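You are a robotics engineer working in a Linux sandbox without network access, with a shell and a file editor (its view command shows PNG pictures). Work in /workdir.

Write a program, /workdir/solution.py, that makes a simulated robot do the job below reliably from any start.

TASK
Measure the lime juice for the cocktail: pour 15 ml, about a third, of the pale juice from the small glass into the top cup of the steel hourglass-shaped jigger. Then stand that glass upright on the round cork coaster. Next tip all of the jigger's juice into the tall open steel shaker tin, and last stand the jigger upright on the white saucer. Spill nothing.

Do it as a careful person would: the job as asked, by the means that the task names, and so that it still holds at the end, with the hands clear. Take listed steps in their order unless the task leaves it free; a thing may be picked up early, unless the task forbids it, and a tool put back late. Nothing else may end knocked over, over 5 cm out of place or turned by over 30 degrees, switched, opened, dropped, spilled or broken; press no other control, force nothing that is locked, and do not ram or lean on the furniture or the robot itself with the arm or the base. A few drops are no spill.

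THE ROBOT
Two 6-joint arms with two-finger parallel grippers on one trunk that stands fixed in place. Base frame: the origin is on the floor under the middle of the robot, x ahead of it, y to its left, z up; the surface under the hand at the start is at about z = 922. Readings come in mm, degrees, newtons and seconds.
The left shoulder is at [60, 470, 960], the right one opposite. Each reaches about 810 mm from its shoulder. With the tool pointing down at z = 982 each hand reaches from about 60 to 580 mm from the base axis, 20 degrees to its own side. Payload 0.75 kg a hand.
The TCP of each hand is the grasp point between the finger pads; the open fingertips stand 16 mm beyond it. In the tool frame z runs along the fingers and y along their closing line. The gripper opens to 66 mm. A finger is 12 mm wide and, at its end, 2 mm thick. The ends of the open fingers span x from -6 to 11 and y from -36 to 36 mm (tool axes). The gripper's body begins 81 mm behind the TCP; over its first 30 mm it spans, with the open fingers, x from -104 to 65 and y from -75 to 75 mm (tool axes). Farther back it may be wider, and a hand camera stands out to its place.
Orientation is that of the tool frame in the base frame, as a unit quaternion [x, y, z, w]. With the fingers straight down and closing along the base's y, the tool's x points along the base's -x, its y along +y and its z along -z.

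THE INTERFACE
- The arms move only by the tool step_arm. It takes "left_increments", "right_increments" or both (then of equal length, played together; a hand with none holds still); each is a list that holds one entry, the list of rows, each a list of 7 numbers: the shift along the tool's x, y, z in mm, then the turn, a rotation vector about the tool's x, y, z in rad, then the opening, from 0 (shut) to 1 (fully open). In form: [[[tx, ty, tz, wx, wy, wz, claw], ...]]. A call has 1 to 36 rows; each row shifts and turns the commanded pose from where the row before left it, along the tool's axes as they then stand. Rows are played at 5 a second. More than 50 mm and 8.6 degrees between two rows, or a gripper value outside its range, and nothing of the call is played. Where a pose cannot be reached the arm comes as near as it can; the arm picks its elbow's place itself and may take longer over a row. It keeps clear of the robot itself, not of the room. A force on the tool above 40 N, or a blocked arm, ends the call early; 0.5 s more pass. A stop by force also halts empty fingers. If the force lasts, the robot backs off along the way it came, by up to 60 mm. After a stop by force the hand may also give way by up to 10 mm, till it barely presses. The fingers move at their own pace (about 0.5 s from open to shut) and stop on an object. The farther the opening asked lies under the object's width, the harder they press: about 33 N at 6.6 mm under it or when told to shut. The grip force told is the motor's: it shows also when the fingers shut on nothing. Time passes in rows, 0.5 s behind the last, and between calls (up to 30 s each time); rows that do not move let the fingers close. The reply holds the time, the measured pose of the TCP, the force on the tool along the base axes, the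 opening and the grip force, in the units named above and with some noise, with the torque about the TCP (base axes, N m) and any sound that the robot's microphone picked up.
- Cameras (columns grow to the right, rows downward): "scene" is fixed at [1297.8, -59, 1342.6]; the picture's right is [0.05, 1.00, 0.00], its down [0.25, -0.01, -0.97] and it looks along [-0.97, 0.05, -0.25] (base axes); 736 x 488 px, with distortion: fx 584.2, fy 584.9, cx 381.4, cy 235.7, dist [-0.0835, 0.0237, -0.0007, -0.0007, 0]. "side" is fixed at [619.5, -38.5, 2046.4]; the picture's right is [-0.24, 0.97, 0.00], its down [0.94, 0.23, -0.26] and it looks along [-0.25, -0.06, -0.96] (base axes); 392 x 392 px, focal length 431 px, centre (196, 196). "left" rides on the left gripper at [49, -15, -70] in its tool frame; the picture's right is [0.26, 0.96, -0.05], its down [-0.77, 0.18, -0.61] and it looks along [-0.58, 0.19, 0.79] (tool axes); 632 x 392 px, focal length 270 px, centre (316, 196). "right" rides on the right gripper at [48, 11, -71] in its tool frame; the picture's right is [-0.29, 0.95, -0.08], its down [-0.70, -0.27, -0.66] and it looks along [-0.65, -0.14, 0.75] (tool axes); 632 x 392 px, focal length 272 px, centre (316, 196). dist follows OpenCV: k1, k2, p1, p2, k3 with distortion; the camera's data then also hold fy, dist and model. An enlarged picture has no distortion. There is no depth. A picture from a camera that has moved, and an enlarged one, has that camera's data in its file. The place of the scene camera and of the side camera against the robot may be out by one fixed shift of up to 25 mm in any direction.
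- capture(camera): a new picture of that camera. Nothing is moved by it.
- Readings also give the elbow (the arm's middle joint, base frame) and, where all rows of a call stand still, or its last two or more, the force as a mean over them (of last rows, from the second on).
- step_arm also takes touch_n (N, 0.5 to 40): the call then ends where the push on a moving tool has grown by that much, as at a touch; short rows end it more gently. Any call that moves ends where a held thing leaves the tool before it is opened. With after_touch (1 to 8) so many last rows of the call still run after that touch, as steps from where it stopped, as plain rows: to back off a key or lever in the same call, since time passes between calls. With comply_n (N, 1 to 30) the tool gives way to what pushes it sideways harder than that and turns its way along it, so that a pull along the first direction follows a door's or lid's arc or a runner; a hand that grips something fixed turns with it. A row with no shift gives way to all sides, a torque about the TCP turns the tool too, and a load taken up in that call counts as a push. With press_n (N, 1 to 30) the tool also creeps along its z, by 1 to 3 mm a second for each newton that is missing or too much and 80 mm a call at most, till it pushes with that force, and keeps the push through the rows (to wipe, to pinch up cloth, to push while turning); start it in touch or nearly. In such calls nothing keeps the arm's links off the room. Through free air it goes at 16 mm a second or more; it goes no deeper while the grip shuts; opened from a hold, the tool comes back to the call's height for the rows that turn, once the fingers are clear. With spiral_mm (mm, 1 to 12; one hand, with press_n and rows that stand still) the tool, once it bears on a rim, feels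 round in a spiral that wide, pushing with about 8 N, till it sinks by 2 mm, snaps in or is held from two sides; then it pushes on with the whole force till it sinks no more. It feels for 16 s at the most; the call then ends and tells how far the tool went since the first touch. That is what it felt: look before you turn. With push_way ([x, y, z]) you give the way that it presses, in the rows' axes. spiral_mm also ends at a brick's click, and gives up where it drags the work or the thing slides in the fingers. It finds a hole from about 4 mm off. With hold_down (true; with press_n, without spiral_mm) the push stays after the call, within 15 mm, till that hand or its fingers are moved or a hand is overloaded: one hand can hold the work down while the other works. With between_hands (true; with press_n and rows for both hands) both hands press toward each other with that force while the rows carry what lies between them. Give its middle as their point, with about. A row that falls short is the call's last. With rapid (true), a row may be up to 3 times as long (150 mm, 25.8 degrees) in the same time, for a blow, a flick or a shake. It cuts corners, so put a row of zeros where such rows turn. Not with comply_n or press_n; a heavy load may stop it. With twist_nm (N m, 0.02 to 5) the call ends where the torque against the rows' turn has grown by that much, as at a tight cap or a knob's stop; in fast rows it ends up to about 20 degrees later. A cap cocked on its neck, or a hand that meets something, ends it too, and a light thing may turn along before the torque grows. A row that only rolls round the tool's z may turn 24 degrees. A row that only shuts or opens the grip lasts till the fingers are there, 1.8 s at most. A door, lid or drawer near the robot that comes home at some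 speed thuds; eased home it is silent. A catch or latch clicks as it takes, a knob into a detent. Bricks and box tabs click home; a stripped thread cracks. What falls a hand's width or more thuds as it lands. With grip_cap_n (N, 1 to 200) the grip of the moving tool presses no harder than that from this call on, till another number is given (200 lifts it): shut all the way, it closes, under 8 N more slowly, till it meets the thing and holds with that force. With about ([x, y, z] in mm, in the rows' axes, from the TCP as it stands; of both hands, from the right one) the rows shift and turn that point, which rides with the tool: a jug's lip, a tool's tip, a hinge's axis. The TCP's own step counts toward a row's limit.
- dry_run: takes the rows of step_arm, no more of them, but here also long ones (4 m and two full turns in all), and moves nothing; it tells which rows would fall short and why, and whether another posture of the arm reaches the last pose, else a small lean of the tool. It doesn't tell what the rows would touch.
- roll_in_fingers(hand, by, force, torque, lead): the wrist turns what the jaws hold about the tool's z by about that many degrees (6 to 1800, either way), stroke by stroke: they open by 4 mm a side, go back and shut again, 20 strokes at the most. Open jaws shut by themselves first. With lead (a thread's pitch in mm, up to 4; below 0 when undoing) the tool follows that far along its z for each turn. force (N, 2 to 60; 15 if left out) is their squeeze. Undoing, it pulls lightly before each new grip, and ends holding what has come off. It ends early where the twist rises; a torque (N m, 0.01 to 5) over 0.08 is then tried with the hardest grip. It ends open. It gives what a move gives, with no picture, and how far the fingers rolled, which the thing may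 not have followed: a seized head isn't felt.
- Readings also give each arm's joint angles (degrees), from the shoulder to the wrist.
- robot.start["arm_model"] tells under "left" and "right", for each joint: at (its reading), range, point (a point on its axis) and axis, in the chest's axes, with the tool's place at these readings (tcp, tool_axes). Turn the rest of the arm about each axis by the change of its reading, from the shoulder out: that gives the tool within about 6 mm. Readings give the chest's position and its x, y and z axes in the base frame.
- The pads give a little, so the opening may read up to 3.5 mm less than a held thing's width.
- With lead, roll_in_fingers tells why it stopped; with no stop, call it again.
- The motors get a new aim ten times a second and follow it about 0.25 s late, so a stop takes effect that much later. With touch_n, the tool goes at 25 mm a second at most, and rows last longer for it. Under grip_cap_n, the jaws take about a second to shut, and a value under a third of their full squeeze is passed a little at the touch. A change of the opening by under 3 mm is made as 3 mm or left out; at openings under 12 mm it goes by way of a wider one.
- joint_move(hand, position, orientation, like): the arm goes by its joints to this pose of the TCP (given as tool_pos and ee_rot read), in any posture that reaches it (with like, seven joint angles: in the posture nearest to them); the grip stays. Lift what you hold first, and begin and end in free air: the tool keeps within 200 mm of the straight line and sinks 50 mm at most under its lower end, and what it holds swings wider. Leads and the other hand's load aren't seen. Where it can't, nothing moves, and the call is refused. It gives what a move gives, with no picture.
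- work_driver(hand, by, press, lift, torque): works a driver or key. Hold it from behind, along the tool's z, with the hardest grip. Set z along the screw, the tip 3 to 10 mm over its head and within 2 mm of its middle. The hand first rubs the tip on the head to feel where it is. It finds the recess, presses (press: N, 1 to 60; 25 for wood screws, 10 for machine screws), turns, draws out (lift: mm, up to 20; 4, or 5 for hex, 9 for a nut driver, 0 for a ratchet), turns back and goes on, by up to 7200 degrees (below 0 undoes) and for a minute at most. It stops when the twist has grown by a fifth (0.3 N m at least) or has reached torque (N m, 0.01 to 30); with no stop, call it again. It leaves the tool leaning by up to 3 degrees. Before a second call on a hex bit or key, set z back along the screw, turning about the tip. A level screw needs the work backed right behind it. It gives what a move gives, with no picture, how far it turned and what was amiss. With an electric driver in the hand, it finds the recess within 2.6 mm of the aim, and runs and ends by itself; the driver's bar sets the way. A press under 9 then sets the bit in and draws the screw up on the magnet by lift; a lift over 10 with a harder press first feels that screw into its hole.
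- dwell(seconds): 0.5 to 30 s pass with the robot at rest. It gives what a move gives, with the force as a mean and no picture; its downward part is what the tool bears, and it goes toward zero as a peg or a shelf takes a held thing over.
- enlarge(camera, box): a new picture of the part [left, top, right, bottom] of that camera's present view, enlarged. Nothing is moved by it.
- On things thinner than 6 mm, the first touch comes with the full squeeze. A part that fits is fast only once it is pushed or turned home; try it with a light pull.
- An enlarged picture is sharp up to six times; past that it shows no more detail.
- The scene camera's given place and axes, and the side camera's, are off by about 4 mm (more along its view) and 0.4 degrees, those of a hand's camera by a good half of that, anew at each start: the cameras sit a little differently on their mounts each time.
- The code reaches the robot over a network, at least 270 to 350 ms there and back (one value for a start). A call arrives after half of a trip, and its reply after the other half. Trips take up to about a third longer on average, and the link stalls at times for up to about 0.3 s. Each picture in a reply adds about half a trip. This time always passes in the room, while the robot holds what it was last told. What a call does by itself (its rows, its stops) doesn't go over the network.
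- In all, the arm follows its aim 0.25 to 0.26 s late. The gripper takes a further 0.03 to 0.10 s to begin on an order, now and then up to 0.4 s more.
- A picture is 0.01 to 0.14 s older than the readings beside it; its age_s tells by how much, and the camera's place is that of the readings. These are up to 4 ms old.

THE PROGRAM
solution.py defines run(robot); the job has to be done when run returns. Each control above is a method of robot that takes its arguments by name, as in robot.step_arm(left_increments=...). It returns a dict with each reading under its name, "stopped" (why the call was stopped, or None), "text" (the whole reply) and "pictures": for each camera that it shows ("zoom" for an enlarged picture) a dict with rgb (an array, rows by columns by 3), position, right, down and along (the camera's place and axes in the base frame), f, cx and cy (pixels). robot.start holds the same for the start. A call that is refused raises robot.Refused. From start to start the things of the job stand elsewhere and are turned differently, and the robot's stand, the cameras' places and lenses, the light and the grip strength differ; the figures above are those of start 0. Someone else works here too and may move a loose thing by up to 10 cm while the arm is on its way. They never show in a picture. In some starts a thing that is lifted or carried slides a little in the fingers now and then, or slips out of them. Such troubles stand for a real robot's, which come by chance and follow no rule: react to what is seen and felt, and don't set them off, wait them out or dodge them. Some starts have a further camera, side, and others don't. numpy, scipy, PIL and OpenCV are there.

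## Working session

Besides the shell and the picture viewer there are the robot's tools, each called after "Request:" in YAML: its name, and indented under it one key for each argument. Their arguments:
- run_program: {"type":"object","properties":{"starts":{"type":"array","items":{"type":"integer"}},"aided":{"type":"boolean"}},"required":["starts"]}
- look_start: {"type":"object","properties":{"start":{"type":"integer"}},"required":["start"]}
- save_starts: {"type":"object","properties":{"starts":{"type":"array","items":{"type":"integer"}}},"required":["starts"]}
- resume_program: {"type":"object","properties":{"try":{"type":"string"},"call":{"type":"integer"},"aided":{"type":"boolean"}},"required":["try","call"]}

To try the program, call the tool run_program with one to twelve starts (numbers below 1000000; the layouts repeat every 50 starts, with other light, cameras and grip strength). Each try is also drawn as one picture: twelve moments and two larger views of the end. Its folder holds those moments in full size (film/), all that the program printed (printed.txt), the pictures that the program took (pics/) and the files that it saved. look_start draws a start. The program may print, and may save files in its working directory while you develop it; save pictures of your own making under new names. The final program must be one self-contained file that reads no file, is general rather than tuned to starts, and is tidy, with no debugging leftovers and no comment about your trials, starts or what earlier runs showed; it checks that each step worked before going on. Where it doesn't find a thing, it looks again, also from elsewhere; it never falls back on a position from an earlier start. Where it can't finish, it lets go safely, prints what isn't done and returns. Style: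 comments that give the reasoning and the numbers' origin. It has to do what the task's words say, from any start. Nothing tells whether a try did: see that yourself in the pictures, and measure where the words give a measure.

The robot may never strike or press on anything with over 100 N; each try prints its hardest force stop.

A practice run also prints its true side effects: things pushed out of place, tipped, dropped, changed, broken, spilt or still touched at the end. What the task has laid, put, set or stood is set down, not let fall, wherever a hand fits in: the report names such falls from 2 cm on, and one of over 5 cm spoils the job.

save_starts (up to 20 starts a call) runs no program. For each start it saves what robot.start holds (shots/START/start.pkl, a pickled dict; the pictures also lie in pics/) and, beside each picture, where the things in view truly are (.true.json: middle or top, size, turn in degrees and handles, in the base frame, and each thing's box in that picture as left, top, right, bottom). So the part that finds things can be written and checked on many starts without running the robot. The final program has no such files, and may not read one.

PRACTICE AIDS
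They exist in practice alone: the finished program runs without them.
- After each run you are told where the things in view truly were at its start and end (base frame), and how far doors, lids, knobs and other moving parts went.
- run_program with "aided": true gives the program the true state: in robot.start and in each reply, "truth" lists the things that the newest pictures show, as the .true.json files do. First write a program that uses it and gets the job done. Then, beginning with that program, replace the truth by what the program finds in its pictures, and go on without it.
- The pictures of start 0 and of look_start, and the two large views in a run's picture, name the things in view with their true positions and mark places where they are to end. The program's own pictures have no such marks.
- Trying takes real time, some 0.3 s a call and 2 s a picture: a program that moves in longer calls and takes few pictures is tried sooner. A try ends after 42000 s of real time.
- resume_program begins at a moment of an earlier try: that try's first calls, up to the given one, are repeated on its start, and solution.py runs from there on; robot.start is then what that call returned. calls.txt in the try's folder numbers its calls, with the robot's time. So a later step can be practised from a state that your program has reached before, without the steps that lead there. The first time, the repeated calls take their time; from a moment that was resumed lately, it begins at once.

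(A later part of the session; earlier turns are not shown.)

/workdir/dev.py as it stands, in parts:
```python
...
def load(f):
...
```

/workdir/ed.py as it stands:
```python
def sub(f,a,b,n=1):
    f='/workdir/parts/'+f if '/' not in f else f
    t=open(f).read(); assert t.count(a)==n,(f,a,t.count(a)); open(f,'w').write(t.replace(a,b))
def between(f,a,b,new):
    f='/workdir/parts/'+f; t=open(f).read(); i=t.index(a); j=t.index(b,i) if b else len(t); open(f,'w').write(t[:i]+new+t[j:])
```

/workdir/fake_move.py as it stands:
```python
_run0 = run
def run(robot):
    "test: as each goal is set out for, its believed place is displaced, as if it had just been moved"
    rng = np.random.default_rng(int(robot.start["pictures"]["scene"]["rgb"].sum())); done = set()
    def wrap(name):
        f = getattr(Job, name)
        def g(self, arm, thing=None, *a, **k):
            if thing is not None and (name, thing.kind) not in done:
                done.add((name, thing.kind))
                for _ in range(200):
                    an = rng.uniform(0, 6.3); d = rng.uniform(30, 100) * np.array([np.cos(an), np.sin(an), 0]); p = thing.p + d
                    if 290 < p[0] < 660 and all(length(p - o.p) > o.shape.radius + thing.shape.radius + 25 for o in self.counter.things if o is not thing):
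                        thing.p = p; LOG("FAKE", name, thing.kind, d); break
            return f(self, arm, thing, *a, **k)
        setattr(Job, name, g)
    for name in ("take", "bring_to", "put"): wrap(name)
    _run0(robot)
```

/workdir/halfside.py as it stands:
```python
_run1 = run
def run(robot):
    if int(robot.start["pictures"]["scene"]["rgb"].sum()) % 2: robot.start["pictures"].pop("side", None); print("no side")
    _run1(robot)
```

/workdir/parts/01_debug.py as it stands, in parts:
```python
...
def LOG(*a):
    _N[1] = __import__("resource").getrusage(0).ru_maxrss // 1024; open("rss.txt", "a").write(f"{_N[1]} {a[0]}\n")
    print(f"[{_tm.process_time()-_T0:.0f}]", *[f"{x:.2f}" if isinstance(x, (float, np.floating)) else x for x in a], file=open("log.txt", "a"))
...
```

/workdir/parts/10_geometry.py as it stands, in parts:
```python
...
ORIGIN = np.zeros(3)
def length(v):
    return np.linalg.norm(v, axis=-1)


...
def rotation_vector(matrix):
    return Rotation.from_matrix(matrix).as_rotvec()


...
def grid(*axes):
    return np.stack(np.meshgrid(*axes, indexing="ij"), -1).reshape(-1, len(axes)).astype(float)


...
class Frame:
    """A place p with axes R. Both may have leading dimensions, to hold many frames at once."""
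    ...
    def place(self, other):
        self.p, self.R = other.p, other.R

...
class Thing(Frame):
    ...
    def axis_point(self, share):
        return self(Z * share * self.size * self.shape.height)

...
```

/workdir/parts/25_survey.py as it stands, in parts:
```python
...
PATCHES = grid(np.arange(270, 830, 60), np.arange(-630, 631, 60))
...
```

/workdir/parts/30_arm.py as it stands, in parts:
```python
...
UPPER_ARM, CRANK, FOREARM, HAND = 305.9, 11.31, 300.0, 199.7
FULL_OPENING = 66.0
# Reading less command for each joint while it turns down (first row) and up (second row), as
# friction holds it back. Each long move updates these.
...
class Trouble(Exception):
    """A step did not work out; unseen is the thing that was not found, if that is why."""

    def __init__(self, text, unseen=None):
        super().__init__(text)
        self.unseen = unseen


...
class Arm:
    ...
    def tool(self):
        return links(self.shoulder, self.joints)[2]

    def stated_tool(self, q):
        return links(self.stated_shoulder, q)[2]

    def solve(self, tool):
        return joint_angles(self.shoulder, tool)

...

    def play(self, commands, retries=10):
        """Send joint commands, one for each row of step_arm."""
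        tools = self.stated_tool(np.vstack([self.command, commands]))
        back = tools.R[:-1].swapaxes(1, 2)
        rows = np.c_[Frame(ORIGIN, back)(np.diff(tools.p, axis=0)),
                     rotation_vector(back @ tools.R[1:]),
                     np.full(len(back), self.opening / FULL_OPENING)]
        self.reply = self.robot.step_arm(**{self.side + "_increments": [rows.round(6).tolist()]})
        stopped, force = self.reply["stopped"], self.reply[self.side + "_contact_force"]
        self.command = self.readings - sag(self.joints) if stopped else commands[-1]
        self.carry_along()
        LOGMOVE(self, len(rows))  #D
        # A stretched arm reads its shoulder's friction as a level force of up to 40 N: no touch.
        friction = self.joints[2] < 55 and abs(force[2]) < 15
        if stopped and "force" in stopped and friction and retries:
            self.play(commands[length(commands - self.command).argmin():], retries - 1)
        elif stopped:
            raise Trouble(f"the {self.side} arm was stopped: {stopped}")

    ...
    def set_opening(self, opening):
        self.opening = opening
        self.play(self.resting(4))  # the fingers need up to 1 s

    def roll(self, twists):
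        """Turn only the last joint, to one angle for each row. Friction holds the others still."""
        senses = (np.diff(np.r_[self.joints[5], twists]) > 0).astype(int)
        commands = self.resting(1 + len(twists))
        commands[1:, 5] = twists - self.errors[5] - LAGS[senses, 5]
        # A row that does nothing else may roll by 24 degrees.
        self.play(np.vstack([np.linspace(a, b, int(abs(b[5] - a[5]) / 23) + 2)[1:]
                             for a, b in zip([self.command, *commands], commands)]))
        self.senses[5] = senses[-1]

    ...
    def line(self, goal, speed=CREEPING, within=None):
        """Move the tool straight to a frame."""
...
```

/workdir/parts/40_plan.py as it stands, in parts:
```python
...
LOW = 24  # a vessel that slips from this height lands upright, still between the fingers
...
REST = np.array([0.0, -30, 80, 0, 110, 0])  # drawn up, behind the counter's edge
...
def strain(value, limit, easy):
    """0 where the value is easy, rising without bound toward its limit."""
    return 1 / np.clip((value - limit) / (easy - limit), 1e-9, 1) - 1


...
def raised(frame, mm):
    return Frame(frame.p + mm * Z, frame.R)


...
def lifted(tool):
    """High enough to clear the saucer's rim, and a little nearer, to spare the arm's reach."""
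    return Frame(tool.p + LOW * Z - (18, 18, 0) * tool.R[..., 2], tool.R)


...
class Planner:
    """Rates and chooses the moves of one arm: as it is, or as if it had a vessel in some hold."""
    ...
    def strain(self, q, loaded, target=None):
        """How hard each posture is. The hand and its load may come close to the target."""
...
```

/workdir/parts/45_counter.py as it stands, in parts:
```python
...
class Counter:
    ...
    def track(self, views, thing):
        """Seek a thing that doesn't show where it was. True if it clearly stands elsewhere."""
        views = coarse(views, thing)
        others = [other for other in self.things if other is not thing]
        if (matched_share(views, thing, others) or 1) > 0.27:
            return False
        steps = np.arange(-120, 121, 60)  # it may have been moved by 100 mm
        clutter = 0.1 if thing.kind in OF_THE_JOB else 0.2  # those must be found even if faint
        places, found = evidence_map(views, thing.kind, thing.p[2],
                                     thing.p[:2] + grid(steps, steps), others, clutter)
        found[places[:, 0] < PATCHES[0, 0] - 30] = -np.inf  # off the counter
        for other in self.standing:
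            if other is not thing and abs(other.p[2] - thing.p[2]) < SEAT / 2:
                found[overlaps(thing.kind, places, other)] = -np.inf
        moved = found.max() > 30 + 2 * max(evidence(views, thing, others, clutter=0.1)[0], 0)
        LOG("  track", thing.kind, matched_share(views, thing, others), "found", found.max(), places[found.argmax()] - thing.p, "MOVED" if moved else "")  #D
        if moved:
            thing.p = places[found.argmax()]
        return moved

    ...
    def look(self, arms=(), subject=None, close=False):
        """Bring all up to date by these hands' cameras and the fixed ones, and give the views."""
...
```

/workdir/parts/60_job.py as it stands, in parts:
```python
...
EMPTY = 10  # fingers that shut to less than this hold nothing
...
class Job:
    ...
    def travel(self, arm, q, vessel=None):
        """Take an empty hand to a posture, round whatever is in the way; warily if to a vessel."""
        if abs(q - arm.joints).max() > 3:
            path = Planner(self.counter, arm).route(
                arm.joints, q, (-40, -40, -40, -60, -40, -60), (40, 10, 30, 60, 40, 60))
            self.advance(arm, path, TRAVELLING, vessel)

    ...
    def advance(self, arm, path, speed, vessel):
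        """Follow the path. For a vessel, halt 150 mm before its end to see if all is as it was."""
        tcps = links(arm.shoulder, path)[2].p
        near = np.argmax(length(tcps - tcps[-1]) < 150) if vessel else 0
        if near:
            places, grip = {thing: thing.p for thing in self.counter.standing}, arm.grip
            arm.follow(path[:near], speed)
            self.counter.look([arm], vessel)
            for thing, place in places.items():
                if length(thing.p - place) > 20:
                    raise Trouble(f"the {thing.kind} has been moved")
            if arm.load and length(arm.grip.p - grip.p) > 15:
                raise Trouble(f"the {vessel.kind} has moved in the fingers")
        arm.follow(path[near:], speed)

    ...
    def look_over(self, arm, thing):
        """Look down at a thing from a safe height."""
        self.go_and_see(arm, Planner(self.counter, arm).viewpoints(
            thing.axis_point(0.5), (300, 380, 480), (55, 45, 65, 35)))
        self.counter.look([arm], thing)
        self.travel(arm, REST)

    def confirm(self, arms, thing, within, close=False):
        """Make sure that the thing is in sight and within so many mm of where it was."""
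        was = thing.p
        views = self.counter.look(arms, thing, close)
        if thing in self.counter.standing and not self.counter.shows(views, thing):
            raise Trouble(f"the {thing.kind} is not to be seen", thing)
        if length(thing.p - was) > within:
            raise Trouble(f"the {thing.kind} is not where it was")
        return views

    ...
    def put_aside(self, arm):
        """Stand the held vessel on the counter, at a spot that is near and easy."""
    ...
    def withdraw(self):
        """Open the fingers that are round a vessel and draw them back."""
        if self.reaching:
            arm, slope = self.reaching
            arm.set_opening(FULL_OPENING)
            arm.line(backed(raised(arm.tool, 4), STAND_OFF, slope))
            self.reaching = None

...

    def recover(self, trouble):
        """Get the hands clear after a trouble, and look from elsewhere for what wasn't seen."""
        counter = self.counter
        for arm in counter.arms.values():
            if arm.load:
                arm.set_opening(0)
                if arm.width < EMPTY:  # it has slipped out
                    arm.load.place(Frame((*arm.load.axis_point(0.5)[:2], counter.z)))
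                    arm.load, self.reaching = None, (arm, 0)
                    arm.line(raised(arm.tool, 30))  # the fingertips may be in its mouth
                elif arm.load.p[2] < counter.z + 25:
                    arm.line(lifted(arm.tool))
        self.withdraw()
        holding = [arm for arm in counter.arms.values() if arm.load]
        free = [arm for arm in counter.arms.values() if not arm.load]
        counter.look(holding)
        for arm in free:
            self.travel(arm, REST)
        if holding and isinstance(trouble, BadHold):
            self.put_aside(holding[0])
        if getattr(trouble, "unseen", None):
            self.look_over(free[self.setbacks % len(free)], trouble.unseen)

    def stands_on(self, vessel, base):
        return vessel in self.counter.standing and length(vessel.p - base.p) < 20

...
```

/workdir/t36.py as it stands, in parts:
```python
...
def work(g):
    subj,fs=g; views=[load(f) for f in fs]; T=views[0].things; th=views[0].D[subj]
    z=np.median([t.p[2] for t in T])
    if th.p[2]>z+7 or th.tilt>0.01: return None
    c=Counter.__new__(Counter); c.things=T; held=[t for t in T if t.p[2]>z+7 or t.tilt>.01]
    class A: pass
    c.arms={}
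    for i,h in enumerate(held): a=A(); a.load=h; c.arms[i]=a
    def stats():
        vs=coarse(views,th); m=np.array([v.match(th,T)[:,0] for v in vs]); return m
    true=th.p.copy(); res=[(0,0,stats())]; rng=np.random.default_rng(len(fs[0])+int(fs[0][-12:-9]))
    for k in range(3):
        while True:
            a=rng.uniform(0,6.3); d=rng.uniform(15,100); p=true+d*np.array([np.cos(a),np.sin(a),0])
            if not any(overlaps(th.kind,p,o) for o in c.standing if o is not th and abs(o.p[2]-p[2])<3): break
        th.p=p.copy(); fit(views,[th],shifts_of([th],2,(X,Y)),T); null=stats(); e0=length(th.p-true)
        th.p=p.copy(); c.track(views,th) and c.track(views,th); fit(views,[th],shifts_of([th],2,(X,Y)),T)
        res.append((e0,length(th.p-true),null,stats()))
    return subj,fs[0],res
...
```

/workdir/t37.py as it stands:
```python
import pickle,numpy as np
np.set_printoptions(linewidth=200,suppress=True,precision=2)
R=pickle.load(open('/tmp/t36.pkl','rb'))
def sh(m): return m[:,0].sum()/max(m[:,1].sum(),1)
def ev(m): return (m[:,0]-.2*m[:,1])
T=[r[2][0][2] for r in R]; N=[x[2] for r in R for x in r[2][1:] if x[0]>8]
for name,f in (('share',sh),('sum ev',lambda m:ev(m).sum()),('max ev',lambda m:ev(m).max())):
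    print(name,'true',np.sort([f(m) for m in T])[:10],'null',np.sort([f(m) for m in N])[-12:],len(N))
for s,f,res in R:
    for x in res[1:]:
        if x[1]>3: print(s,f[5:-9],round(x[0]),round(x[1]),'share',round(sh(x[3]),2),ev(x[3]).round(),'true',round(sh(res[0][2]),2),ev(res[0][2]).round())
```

View /workdir/pics/m.jpg

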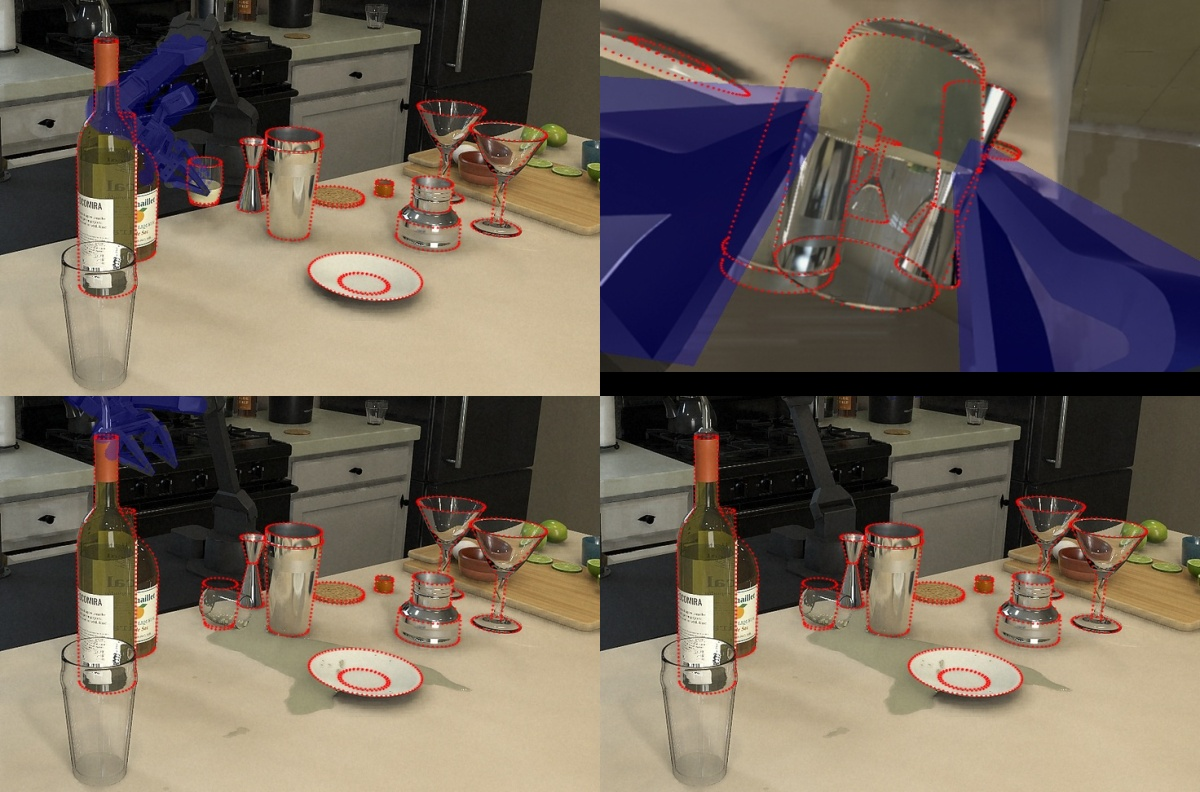

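```bash
cd /workdir; python3 - <<'E'
from ed import *
A='parts/30_arm.py'
sub(A,'''    def play(self, commands, retries=10):
        """Send joint commands, one for each row of step_arm."""
        tools = self.stated_tool(np.vstack([self.command, commands]))
        back = tools.R[:-1].swapaxes(1, 2)
        rows = np.c_[Frame(ORIGIN, back)(np.diff(tools.p, axis=0)),
                     rotation_vector(back @ tools.R[1:]),
                     np.full(len(back), self.opening / FULL_OPENING)]
''','''    def rows_for(self, commands):
        """The rows of step_arm that lead through these joint commands."""
        tools = self.stated_tool(np.vstack([self.command, commands]))
        back = tools.R[:-1].swapaxes(1, 2)
        return np.c_[Frame(ORIGIN, back)(np.diff(tools.p, axis=0)),
                     rotation_vector(back @ tools.R[1:]),
                     np.full(len(back), self.opening / FULL_OPENING)]

    def play(self, commands):
        """Send joint commands, one for each row, or for several where one can't step so far."""
        rows, starts = self.rows_for(commands), np.vstack([self.command, commands[:-1]])
        rolling = (starts == commands)[:, :5].all(1)  # such a row may turn 24 degrees, not 8.6
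        counts = 1 + np.maximum(length(rows[:, :3]) / 48,
                                np.degrees(length(rows[:, 3:6])) / np.where(rolling, 23, 8.3))
        commands = np.vstack([np.linspace(start, end, int(count) + 1)[1:]
                              for start, end, count in zip(starts, commands, counts)])
        for first in range(0, len(commands), MOST_ROWS):
            self.send(commands[first:first + MOST_ROWS])

    def send(self, commands, retries=10):
        rows = self.rows_for(commands)
''')
sub(A,"self.play(commands[length(commands - self.command).argmin():], retries - 1)","self.send(commands[length(commands - self.command).argmin():], retries - 1)")
sub(A,'''        # A row that does nothing else may roll by 24 degrees.
        self.play(np.vstack([np.linspace(a, b, int(abs(b[5] - a[5]) / 23) + 2)[1:]
                             for a, b in zip([self.command, *commands], commands)]))
''','''        self.play(commands)
''')
sub(A,"FULL_OPENING = 66.0\n","FULL_OPENING, MOST_ROWS = 66.0, 36\n")
E
sed -n '/def send/,/def carry_along/p' parts/30_arm.py; cat parts/42_juice.py
```

```text
    def send(self, commands, retries=10):
        rows = self.rows_for(commands)
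        self.reply = self.robot.step_arm(**{self.side + "_increments": [rows.round(6).tolist()]})
        stopped, force = self.reply["stopped"], self.reply[self.side + "_contact_force"]
        self.command = self.readings - sag(self.joints) if stopped else commands[-1]
        self.carry_along()
        LOGMOVE(self, len(rows))  #D
        # A stretched arm reads its shoulder's friction as a level force of up to 40 N: no touch.
        friction = self.joints[2] < 55 and abs(force[2]) < 15
        if stopped and "force" in stopped and friction and retries:
            self.send(commands[length(commands - self.command).argmin():], retries - 1)
        elif stopped:
            raise Trouble(f"the {self.side} arm was stopped: {stopped}")

    def carry_along(self):
# ---------------------------------------------------------------------------------------------
# The juice
# ---------------------------------------------------------------------------------------------

MEASURE = 15.0
FIRST_POUR = 11.0  # it may be out by 4 ml, as 1.5 degrees of tilt make that much
SHORTFALL = 1.0  # less than this is not topped up: no spurt is that small
FLOW = 7.0  # ml a second: a trickle sprays off the lip, and a gush clings to the glass's side
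# The heights of the lines engraved in the jigger's top cup and of its brim, and what they hold.
JIGGER_LINES = np.array([(77, 0), (93.2, 5), (98.1, 7.5), (107.7, 15), (114.9, 22.5), (121, 30)]).T


def read_level(views, glass, things):
    """Set the standing glass's level to the height at which a ring clearly lies best on edges."""
    before, levels, found = glass.level, np.arange(12, 55, 0.2), []
    for glass.level in levels:
        found.append(evidence(views, glass, things)[0])
    glass.level = levels[np.argmax(found)] if max(found) > np.median(found) + 40 else before
    LOG("glass level", glass.level, "peak", max(found) - np.median(found))  #D


def glass_slices():
    """Heights and radii of thin slices of the glass's hollow, and the ml in each per mm²."""
    z = np.linspace(*HOLLOWS["glass"][0, [0, -1]], 400)
    return z, np.interp(z, *HOLLOWS["glass"]), (z[1] - z[0]) / 1000


def volume_at(level):
    """The ml in the glass at a level as read.

    The juice's rounded edge reads up to 1.5 mm off with the light, so only what lies farther than
    that from the usual level is believed.
    """
    z, r, scale = glass_slices()
    level -= np.clip(level - USUAL_LEVEL, -1.5, 1.5)
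    return np.interp(level, z, np.cumsum(np.pi * r ** 2) * scale)


def brim_tilt(volume):
    """The tilt at which that much juice begins to run: 1.2 degrees before it is up to the lip."""
    z, r, scale = glass_slices()
    tilts = np.arange(89, 20, -1)
    # The level plane through the lip cuts each slice at this share of its radius.
    cut = np.clip((r[-1] - (z[-1] - z) / np.tan(np.radians(tilts))[:, None]) / r, -1, 1)
    held = (r ** 2 * (np.arccos(cut) - cut * np.sqrt(1 - cut ** 2))).sum(1) * scale
    return np.interp(volume, held, tilts) - 1.2


def dose_tilts(volume, wanted):
    """The tilts, one for each row, that pour the wanted ml of that volume in an even stream.

    As over a round weir, the flow grows with the square of what stands above the lip: it was
    measured as 0.08 ml a second per ml².
    """
    rows = max(2, round(5 * wanted / FLOW) - 1)
    above = np.sqrt(5 * wanted / (rows + 1) / 0.08)  # tipping in and out adds a row's worth
    steady = brim_tilt(volume - above - wanted * (np.arange(rows) + 1) / (rows + 1))
    return np.r_[steady[0] - (7, 5.5, 4, 2.6, 1.2), steady, steady[-1] - (1.5, 3, 5, 7, 9)]


def colour_steps(view, jigger, things, z):
    """At each height, how much yellower the jigger's far wall is 1 mm lower than 1 mm higher."""
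    eye = jigger.local(view.camera.p) / jigger.size
    across = about(Z, bearing(-eye) + np.arange(-60, 61, 2))[:, :, 0]
    z = np.r_[z - 1, z + 1][:, None, None]
    wall = np.interp(z, *HOLLOWS["jigger"]) * across + z * Z
    at_rim = wall + (eye - wall) * (jigger.shape.height - z) / (eye[2] - z)
    points = jigger(wall * jigger.size)
    pixels = view.project(points)
    seen = (length(at_rim[..., :2]) < 20.8) & (view.read(view.shown, pixels) > 0)
    for thing in things:
        if thing is not jigger:
            seen &= ~thing.hides(points.reshape(-1, 3), view.camera.p, 2).reshape(seen.shape)
    under, over = np.split(np.ma.array(yellowness(view.read(view.rgb, pixels)), mask=~seen), 2)
    return np.ma.masked_where((under - over).count(1) < 12, np.ma.median(under - over, 1))


def read_jigger(views, jigger, things):
    """The ml in the jigger, by where steel meets yellow on its far wall.

    The juice makes a step of 0.1 to 0.25 there, and things mirrored in the steel up to 0.05. If
    it lies lower than the views reach, the guess is high, so that topping up can't overfill.
    """
    z = np.arange(88, 120, 0.2)
    volumes = np.interp(z, *JIGGER_LINES) * jigger.size ** 3
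    steps = np.ma.mean(np.ma.stack([colour_steps(view, jigger, things, z) for view in views]), 0)
    least = volumes[~np.ma.getmaskarray(steps)].min(initial=np.inf)
    steps = np.convolve(steps.filled(0), np.ones(9) / 9, "same")
    LOG("  jigger step", steps.max(), volumes[steps.argmax()], "seen from", least)  #D
    if steps.max() > 0.07:
        return volumes[steps.argmax()]
    if least > MEASURE - 2:
        raise Trouble("no camera sees deep enough into the jigger")
    return least - 0.5
```

```bash
cd /workdir; python3 - <<'E'
from ed import *
A='parts/30_arm.py'; J='parts/60_job.py'; C='parts/45_counter.py'; P='parts/40_plan.py'
sub(A,'''    """A step did not work out; unseen is the thing that was not found, if that is why."""

    def __init__(self, text, unseen=None):
        super().__init__(text)
        self.unseen = unseen
''','''    """A step did not work out; strayed is the thing that was not at its place, if that is why."""

    def __init__(self, text, strayed=None):
        super().__init__(text)
        self.strayed = strayed
''')
sub(J,'''raise Trouble(f"the {thing.kind} has been moved")''','''raise Trouble(f"the {thing.kind} has been moved", thing)''')
sub(J,'''raise Trouble(f"the {thing.kind} is not where it was")''','''raise Trouble(f"the {thing.kind} is not where it was", thing)''')
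between(J,'    def recover(self, trouble):','    def stands_on(','''    def give_room(self, arm):
        """If the arm stands too close to something, draw it away by the shortest way."""
        steps = np.arange(-40, 41, 10)
        shifts = grid(steps, steps, steps[steps >= 0])
        postures = arm.solve(Frame(arm.tool.p + shifts, arm.tool.R))
        strains = Planner(self.counter, arm).strain(postures, bool(arm.load))
        shift = shifts[np.argmin(strains + length(shifts))]
        if shift.any():
            arm.line(Frame(arm.tool.p + shift, arm.tool.R), within=5)

    def recover(self, trouble):
        """Get the hands clear after a trouble, and look from elsewhere at what has strayed."""
        counter, strayed = self.counter, getattr(trouble, "strayed", None)
        for arm in counter.arms.values():
            if arm.load:
                arm.set_opening(0)
                if arm.width < EMPTY:  # it has slipped out
                    arm.load.place(Frame((*arm.load.axis_point(0.5)[:2], counter.z)))
                    strayed, arm.load, self.reaching = arm.load, None, (arm, 0)
                    arm.line(raised(arm.tool, 30))  # the fingertips may be in its mouth
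                elif arm.load.p[2] < counter.z + LOW - 8:
                    arm.line(lifted(arm.tool))
        self.withdraw()
        holding = [arm for arm in counter.arms.values() if arm.load]
        free = [arm for arm in counter.arms.values() if not arm.load]
        counter.look(holding)
        for arm in free:
            self.give_room(arm)
            self.travel(arm, REST)
        for arm in holding:
            self.give_room(arm)
            if isinstance(trouble, BadHold):
                self.put_aside(arm)
        if strayed in counter.standing:
            self.look_over(free[self.setbacks % len(free)], strayed)

''')
sub(C,'''        steps = np.arange(-120, 121, 60)  # it may have been moved by 100 mm
''','''        steps = np.arange(-180, 181, 60)
''')
sub(C,'''        found[places[:, 0] < PATCHES[0, 0] - 30] = -np.inf  # off the counter
''','''        # It is moved by up to 100 mm: it can be farther off only if it was mistaken before.
        found[length(places - thing.p) > 106] -= 50
        found[places[:, 0] < PATCHES[0, 0] - 30] = -np.inf  # off the counter
''')
E
cat ed.py; grep -n "def stands_on" parts/60_job.py; grep -n unseen parts/*; cat parts/10_geometry.py
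```

```text
def sub(f,a,b,n=1):
    f='/workdir/parts/'+f if '/' not in f else f
    t=open(f).read(); assert t.count(a)==n,(f,a,t.count(a)); open(f,'w').write(t.replace(a,b))
def between(f,a,b,new):
    f='/workdir/parts/'+f; t=open(f).read(); i=t.index(a); j=t.index(b,i) if b else len(t); open(f,'w').write(t[:i]+new+t[j:])
290:    def stands_on(self, vessel, base):
parts/60_job.py:287:        if getattr(trouble, "unseen", None):
parts/60_job.py:288:            self.look_over(free[self.setbacks % len(free)], trouble.unseen)

# ---------------------------------------------------------------------------------------------
# Geometry
# ---------------------------------------------------------------------------------------------

AXES = X, Y, Z = np.eye(3)
ORIGIN = np.zeros(3)


def length(v):
    return np.linalg.norm(v, axis=-1)


def unit(v):
    return v / np.maximum(length(v), 1e-9)[..., None]


def turned(rotation_vector):
    v = np.asarray(rotation_vector, float)
    return Rotation.from_rotvec(v.reshape(-1, 3)).as_matrix().reshape(v.shape + (3,))


def about(axis, degrees):
    return turned(np.radians(degrees)[..., None] * axis)


def rotation_vector(matrix):
    return Rotation.from_matrix(matrix).as_rotvec()


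def bearing(v):
    return np.degrees(np.arctan2(v[..., 1], v[..., 0]))


def wrapped(degrees):
    return (degrees + 180) % 360 - 180


def grid(*axes):
    return np.stack(np.meshgrid(*axes, indexing="ij"), -1).reshape(-1, len(axes)).astype(float)


def ring(z, radius, weight, step):
    """Points, tangents and weights along a level circle round the z axis."""
    a = np.linspace(0, 2 * np.pi, max(12, int(2 * np.pi * radius / step)), endpoint=False)
    return (np.c_[radius * np.cos(a), radius * np.sin(a), z + 0 * a],
            np.c_[-np.sin(a), np.cos(a), 0 * a], weight + 0 * a)


class Frame:
    """A place p with axes R. Both may have leading dimensions, to hold many frames at once."""

    def __init__(self, p=ORIGIN, R=AXES):
        self.p, self.R = np.array(p, float), np.array(R, float)

    def __call__(self, points):
        return self.p + (self.R @ np.asarray(points, float)[..., None])[..., 0]

    def __matmul__(self, other):
        return Frame(self(other.p), self.R @ other.R)

    @property
    def tilt(self):
        return np.degrees(np.arccos(min(self.R[2, 2], 1)))

    def local(self, points):
        return (points - self.p) @ self.R

    def inverse(self):
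        return Frame(-self.p @ self.R, self.R.T)

    def place(self, other):
        self.p, self.R = other.p, other.R

    def move(self, shift, turn, centre):
        self.p = centre + turned(turn) @ (self.p - centre) + shift
        self.R = turned(turn) @ self.R


class Shape:
    """A turned shape.

    wall: (height, radius) of its outer side. rings: (height, radius, weight) of the circles that
    show as edges; inner: the same for those that its own wall doesn't hide.
    """
    ROOM = 100  # distances from the shape are tabled this far out

    def __init__(self, wall, rings, inner=(), clear=False, keep_out=None):
        self.z, self.r = np.array(wall, float).T
        self.rings, self.inner, self.clear = list(rings), list(inner), clear
        self.height, self.radius = self.z[-1], self.r.max()
        z, r = np.array(keep_out or wall, float).T
        rows = np.interp(np.arange(z[-1] + self.ROOM), z, r, right=-1)
        solid = np.arange(r.max() + self.ROOM) <= rows[:, None]
        self.distances = distance_transform_edt(~solid) - distance_transform_edt(solid)

    def distance(self, radius, z):
        rows, columns = self.distances.shape
        return self.distances[np.clip(z, 0, rows - 1).astype(int),
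                              np.clip(radius, 0, columns - 1).astype(int)]

    def hides(self, points, eye, margin=-0.3):
        """Which of the points the shape hides from the eye."""
        ray = unit(eye - points)
        middle = ((Z * self.height / 2 - points) * ray).sum(1)
        steps = middle[:, None] + np.linspace(-1, 1, 41) * np.hypot(self.height / 2, self.radius)
        under_rim = (self.height - 0.5 - points[:, 2]) / np.maximum(ray[:, 2], 1e-3)
        steps = np.maximum(np.c_[steps, under_rim], 3)
        x, y, z = np.moveaxis(points[:, None] + steps[..., None] * ray[:, None], -1, 0)
        inside = np.hypot(x, y) < np.interp(z, self.z, self.r + margin, -1, -1)
        return (inside & (steps < length(eye - points)[:, None])).any(1)

    def outline(self, eye, step):
        """The edges that are seen from the eye, each as points, tangents and weights."""
        parts = [ring(*r, step) for r in self.rings]
        z = np.arange(step / 2, self.height - 0.1, step)
        r = np.interp(z, self.z, self.r)
        slope = (np.interp(z + 0.1, self.z, self.r) - r) / 0.1
        # The wall turns out of sight where the angle from the eye's side has this cosine.
        cosine = (r + slope * (eye[2] - z)) / (length(eye[:2]) + 1e-6)
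        z, r, slope, cosine = np.array([z, r, slope, cosine])[:, abs(cosine) < 0.97]
        for side in (1, -1):
            a = np.arctan2(eye[1], eye[0]) + side * np.arccos(cosine)
            out = np.c_[np.cos(a), np.sin(a), 0 * a]
            parts.append((out * r[:, None] + Z * z[:, None], out * slope[:, None] + Z, 1 + 0 * z))
        points, tangents, weights = map(np.concatenate, zip(*parts))
        seen = ~self.hides(points, eye)
        inner = [ring(*r, step) for r in self.inner]
        return [(points[seen], tangents[seen], weights[seen])] + inner


# The shapes were measured in enlarged pictures. Each thing's size is fitted anew in the survey.
MEZCAL = [(0, 39), (4, 40), (200, 40), (225, 34), (250, 17), (265, 15), (350, 15)]
SHAPES = {
    "glass": Shape([(0, 22.2), (26, 28.7), (33, 29.4), (42, 29.3), (61, 28.4), (72.3, 27.5)],
                   [(1.5, 22.5, 1), (6, 23.6, 1)], [(72.1, 27, 1.5)], clear=True),
    "jigger": Shape([(0, 22.6), (73, 7.7), (77, 8.2), (121.6, 22)],
                    [(121.4, 21.9, 1.5), (77, 8.7, 1.5), (0.1, 22.6, 1)]),
    "tin": Shape([(0, 31), (4, 32.3), (20, 33.4), (138, 42.6), (166, 43)],
                 [(165.6, 43, 1.5), (150.5, 45.2, 0.7), (0.1, 31, 0.7)]),
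    "saucer": Shape([(0, 35), (18.5, 75)], [(18.5, 75, 1)], [(6, 31, 0.6), (5.7, 34, 0.6)]),
    "coaster": Shape([(0, 48.5), (6, 48.5)], [(6, 48.3, 0.8), (0, 48.5, 0.8)]),
    "shaker lid": Shape([(0, 46.5), (33, 45.7), (42, 42), (55, 28.5), (95, 29)],
                        [(95, 29, 1.5), (55.8, 28.5, 0.7), (37, 44.1, 0.7), (0, 46.5, 1)]),
    "martini glass": Shape([(0, 36), (3, 36), (10, 7), (85, 7), (165, 55)],
                           [(165, 54.5, 1.5)], [(2, 36, 0.7)], clear=True,
                           keep_out=[(0, 37), (8, 37), (15, 16), (90, 16), (165, 56)]),
    "liqueur bottle": Shape([(0, 44), (6, 46.5), (120, 49), (145, 44), (165, 30), (180, 14.5),
                             (218, 13)], [(218, 13, 1), (1, 45, 1)]),
    # Its pourer, 65 mm tall, may point any way.
    "mezcal bottle": Shape(MEZCAL, [(350, 15, 1), (1, 39.5, 1)],
                           keep_out=MEZCAL + [(380, 17), (416, 25)]),
    "bottle cap": Shape([(0, 15.7), (24, 15.7)], [(24, 15.2, 1.5), (0, 15.7, 1)]),
}
ON_COUNTER = list(SHAPES) + ["martini glass"]  # there are two of those
OF_THE_JOB = ("glass", "jigger", "tin", "saucer", "coaster")
# (height, radius) of the inner walls of the glass and of the jigger's top cup
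HOLLOWS = {"glass": np.array([(4.5, 21.9), (26, 27.4), (34, 28.2), (61, 27.3), (72.3, 26.4)]).T,
           "jigger": np.array([(77, 7.4), (121.6, 21.4)]).T}
USUAL_LEVEL = 30.5  # some 50 ml, of which 15 are about a third, stand this high in the glass


class Thing(Frame):
    """A thing of a known kind; its origin is the middle of its foot."""

    def __init__(self, kind, p, R=AXES):
        super().__init__(p, R)
        self.kind, self.shape, self.size = kind, SHAPES[kind], 1.0
        # Cork is too speckled for edges of brightness, but it is yellower than the counter.
        self.by_hue = kind == "coaster"
        # How high the juice stands, as its edge shows through the glass, and how much there is.
        self.level, self.ml = USUAL_LEVEL if kind == "glass" else None, None

    def axis_point(self, share):
        return self(Z * share * self.size * self.shape.height)

    def outline(self, eye, step):
        parts = self.shape.outline(self.local(eye) / self.size, step)
        if self.level:
            parts.append(ring(self.level, np.interp(self.level, *HOLLOWS[self.kind]), 1, step))
        points, tangents, weights = map(np.concatenate, zip(*parts))
        return self(points * self.size), tangents @ self.R.T, weights

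    def hides(self, points, eye, margin=-0.3):
        ray, to_middle = unit(eye - points), self.axis_point(0.5) - points
        bound = np.hypot(self.shape.height / 2, self.shape.radius) + abs(margin)
        hidden = length(np.cross(ray, to_middle)) < bound
        if hidden.any():
            hidden[hidden] = self.shape.hides(self.local(points[hidden]) / self.size,
                                              self.local(eye) / self.size, margin)
        return hidden

    def distance(self, points):
        """How far the points are from the thing as it stands upright."""
        x, y, z = np.moveaxis(points - self.p, -1, 0) / self.size
        return self.size * self.shape.distance(np.hypot(x, y), z)


class OpenFingers(Frame):
    """The edges of the open fingers that a hand camera sees against the room, in tool axes."""
    EDGES = np.array([[(8.1, 36.5, 15.3), (17.3, 55.1, -28.8)],
                      [(7.9, 33.2, 16.9), (-4.1, 33.2, 16.7)],
                      [(-2.7, 33.4, 14.5), (-25.7, 39.8, -49.3)]])
    by_hue = False

    def outline(self, eye, step):
        start, end = np.vstack([self.EDGES, self.EDGES * (1, -1, 1)]).swapaxes(0, 1)
        points = np.vstack([start + share * (end - start) for share in np.linspace(0.1, 0.9, 12)])
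        return points, np.tile(unit(end - start), (12, 1)), np.ones(len(points))
Traceback (most recent call last):
  File "<stdin>", line 16, in <module>
  File "/workdir/ed.py", line 5, in between
    f='/workdir/parts/'+f; t=open(f).read(); i=t.index(a); j=t.index(b,i) if b else len(t); open(f,'w').write(t[:i]+new+t[j:])
                             ~~~~^^^
FileNotFoundError: [Errno 2] No such file or directory: '/workdir/parts/parts/60_job.py'
```

```bash
cd /workdir; python3 - <<'E'
from ed import *
J='60_job.py'; C='45_counter.py'
between(J,'    def recover(self, trouble):','    def stands_on(','''    def give_room(self, arm):
        """If the arm stands too close to something, draw it away by the shortest way."""
        steps = np.arange(-40, 41, 10)
        shifts = grid(steps, steps, steps[steps >= 0])
        postures = arm.solve(Frame(arm.tool.p + shifts, arm.tool.R))
        strains = Planner(self.counter, arm).strain(postures, bool(arm.load))
        shift = shifts[np.argmin(strains + length(shifts))]
        LOG("give room", shift, strains[length(shifts).argmin()], strains.min())  #D
        if shift.any():
            arm.line(Frame(arm.tool.p + shift, arm.tool.R), within=5)

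    def recover(self, trouble):
        """Get the hands clear after a trouble, and look from elsewhere at what has strayed."""
        counter, strayed = self.counter, getattr(trouble, "strayed", None)
        for arm in counter.arms.values():
            if arm.load:
                arm.set_opening(0)
                if arm.width < EMPTY:  # it has slipped out
                    arm.load.place(Frame((*arm.load.axis_point(0.5)[:2], counter.z)))
                    strayed, arm.load, self.reaching = arm.load, None, (arm, 0)
                    arm.line(raised(arm.tool, 30))  # the fingertips may be in its mouth
                elif arm.load.p[2] < counter.z + LOW:
                    arm.line(lifted(arm.tool))
        self.withdraw()
        holding = [arm for arm in counter.arms.values() if arm.load]
        free = [arm for arm in counter.arms.values() if not arm.load]
        counter.look(holding)
        for arm in free:
            self.give_room(arm)
            self.travel(arm, REST)
        for arm in holding:
            self.give_room(arm)
            if isinstance(trouble, BadHold):
                self.put_aside(arm)
        if strayed in counter.standing:
            self.look_over(free[self.setbacks % len(free)], strayed)

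''')
sub(C,'''        steps = np.arange(-120, 121, 60)  # it may have been moved by 100 mm
''','''        steps = np.arange(-180, 181, 60)
''')
sub(C,'''        found[places[:, 0] < PATCHES[0, 0] - 30] = -np.inf  # off the counter
''','''        # It is moved by up to 100 mm: it can be farther off only if it was mistaken before.
        found[length(places - thing.p) > 106] -= 50
        found[places[:, 0] < PATCHES[0, 0] - 30] = -np.inf  # off the counter
''')
E
python3 build.py fake_move.py halfside.py; python3 -c "import solution"; cat dev.py | head -30
```

```text
1930 lines
"development helpers"
import glob,pickle,json,os,sys,time
os.environ.setdefault('OMP_NUM_THREADS','1')
for _f in sorted(glob.glob('/workdir/parts/*.py')): exec(compile(open(_f).read(),_f,'exec'))
from mont import mont
cv2.setNumThreads(1)
np.set_printoptions(linewidth=220,suppress=True,precision=1)
NAMES={'glass':'lime juice glass','jigger':'jigger','tin':'shaker tin','saucer':'salt saucer','coaster':'coaster','liqueur bottle':'orange liqueur bottle','mezcal bottle':'mezcal bottle','martini glass':'martini glass','bottle cap':'bottle cap'}
def truth(s):
    f=f'/workdir/shots/{s%50}/pics/000_scene.true.json'
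    if not os.path.exists(f): return []
    tr=json.load(open(f))['things']; z0=tr[0]['foot_top_z'][0]; out=[]
    for k,n in NAMES.items():
        for t in [t for t in tr if t['name']==n][:1+(k=='martini glass')]: out.append(Thing(k,[*t.get('centre',t.get('top'))[:2],z0]))
    return out
def undist(p):
    if 'dist' not in p: return p
    K=np.array([[p['f'],0,p['cx']],[0,p['fy'],p['cy']],[0,0,1]]); N=K.copy(); N[1,1]=p['f']
    return dict(p,rgb=cv2.undistort(p['rgb'],K,np.array(p['dist'],float),None,N))
def draw(v,things,s=1):
    im=cv2.resize((v.rgb[...,::-1]*(.5+.5*v.shown[...,None])+[60,0,0]*(1-v.shown[...,None])).astype(np.uint8),None,fx=s,fy=s,interpolation=cv2.INTER_CUBIC)
    for th in things:
        for u in v.project(v.trace(th,things)[0]):
            if abs(u).max()<5000: cv2.circle(im,tuple((((u+.5)*s-.5)*16).round().astype(int)),12,(0,0,255),-1,cv2.LINE_AA,4)
    return im

def load(f):
    d=pickle.load(open(f,'rb')); d['rgb']=cv2.imdecode(d['png'],1)
    v=View(d,Frame(d['p'],d['R'])); v.shown=cv2.imdecode(d['shown'],0)
    T=[]
```

```bash
cd /workdir; python3 - <<'E'
from ed import *
sub('/workdir/t36.py',"    for k in range(3):\n","    for o in c.standing:\n        p0=o.p.copy()\n        if c.track(views,o): print('FALSE',fs[0],o.kind,o.p-p0)\n        o.p=p0\n    for k in range(3):\n")
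E
time CL=0 timeout 560 python3 t36.py 043 042; python3 t37.py
```

```text
FALSE runs/043_start77/v034_look.pkl saucer [-36.   3.   0.]
FALSE runs/042_start72/v053_look.pkl tin [-75.  42.   0.]
FALSE runs/043_start77/v019_look.pkl saucer [-12.   6.   0.]
140
share true [0.17 0.25 0.25 0.26 0.26 0.26 0.26 0.27 0.27 0.27] null [0.15 0.15 0.16 0.16 0.17 0.17 0.17 0.17 0.19 0.19 0.2  0.2 ] 399
sum ev true [-8.62 36.86 37.49 51.5  53.19 54.79 60.61 69.75 70.81 73.9 ] null [-26.45 -25.68 -21.56 -20.81 -19.65 -18.71 -12.45 -11.68 -11.33  -9.53   2.03   2.16] 399
max ev true [16.86 27.35 31.88 33.07 34.96 36.71 36.93 38.66 42.02 44.54] null [14.88 15.48 18.1  20.07 20.23 20.66 27.2  29.49 37.24 42.38 46.71 55.59] 399
coaster 043_start81/v097 32 4 share 0.49 [121.  -8.] true 0.48 [106.   1.]
coaster 043_start81/v097 63 4 share 0.49 [122.  -7.] true 0.48 [106.   1.]
glass 042_start51/v034 60 4 share 0.48 [157. 115. 114.] true 0.52 [222. 133.  74.]
glass 042_start51/v034 41 4 share 0.48 [155. 115. 114.] true 0.52 [222. 133.  74.]
glass 042_start51/v034 15 4 share 0.48 [158. 115. 114.] true 0.52 [222. 133.  74.]
coaster 042_start51/v173 46 46 share 0.05 [-16. -26. -11.] true 0.17 [ -7.  17. -18.]
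coaster 042_start51/v173 35 60 share 0.14 [-36. -21.  24.] true 0.17 [ -7.  17. -18.]
coaster 042_start51/v173 52 136 share 0.19 [-23.  20.   0.] true 0.17 [ -7.  17. -18.]
real	2m8.563s
user	4m12.183s
sys	0m1.192s
```

```bash
cd /workdir; grep -B7 "v034_look\|v019_look" runs/043_start77/log.txt | cut -c1-150 | grep -v errors; echo; grep -B7 "v053_look" runs/042_start72/log.txt | cut -c1-150| grep -v errors; grep -h "MOVED" runs/04[23]*/log.txt runs/039*/log.txt | cut -c1-120
```

```text
[54]    v016_look
[54]   load 3 [ 0.6 -0.1 -0.2] 0.00 
[55] look right jigger tool [0.9 0.  3. ] [-0.   0.1  0.1] shares [0.6 0.2 0.5]
[55]   grip [-5.2  1.  35.2] [ -0. -35.] tilt 51.85 [0.5 0.3 0.4]
[55] look left jigger tool [ 0.1 -0.  -0.4] [-0.  0.  0.] shares [0.6 0.2 0.5]
[55]    v019_look
--
[60]    v031_look
[61]   load 3 [ 0.2  0.2 -0.1] 0.00 
[62] look right jigger tool [-0.3  0.6 -0.6] [-0.  0.  0.] shares [0.6 0.2 0.5]
[62]   grip [-4.9  0.8 35.4] [ -0. -35.] tilt 55.74 [0.5 0.3 0.4]
[62] look left jigger tool [-0.2 -0.2  0.2] [0. 0. 0.] shares [0.6 0.2 0.5]
[62]    v034_look

[78]    v049_look
[79]   load 4 [ 0.3 -0.2 -0. ] 0.00 
[80] look left jigger tool [-1.5 -0.5 -1.8] [ 0.1 -0.  -0.1] shares [-0.1  0.5  0.2  0.3]
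[80]   grip [-1.4  0.4 35.8] [  0. -30.] tilt 52.49 [0.3 0.6 0.4 0.2]
[80] look right jigger tool [ 1.3 -1.   1.3] [0.  0.3 0.2] shares [-0.1  0.5  0.2  0.3]
[80]    v053_look
[106]   track jigger 0.19 found 256.64 [-9. -3.  0.] MOVED
[111]   track jigger 0.13 found 246.48 [-15.  -3.   0.] MOVED
[60]   track glass 0.01 found 34.85 [-150.  -24.    0.] MOVED
```

```bash
cd /workdir; grep -l "MOVED" runs/04[23]*/log.txt runs/039*/log.txt; f=$(grep -l "MOVED" runs/04[23]*/log.txt runs/039*/log.txt | head -1); grep -B10 -A6 "MOVED" $f | grep -v errors | cut -c1-170 | head -60
```

```text
runs/042_start75/log.txt
runs/042_start76/log.txt
runs/039_start51/log.txt
[103]    v099_look
[104]   load 3 [-2.1 -0.2  1.9] -4.62 SLID
[104]   load 3 [-0.1 -0.   0. ] 0.00 
[105] look right saucer tool [2.  1.4 0.6] [-0.  -0.1 -0.1] shares [0.6 0.6 0.4]
[105]   grip [-2.6  0.5 72.5] [  0.  -30.7] tilt 4.94 [0.3 0.3 0.5]
[105]    v102_look
[105] lower [-4.4 -4.5 -4.6 -4.6]
[105] lowered [4.  0.9 1.4] 1.45
[105]    
[106]   track jigger 0.19 found 256.64 [-9. -3.  0.] MOVED
[106] look right jigger tool [-2.5 -0.   0.7] [-0.2 -0.2  0.1] shares [0.6 0.4 0.4]
[106]    v105_look
[107] route right 200 0.16
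[108]    v108_look
[108]    v110_look
```

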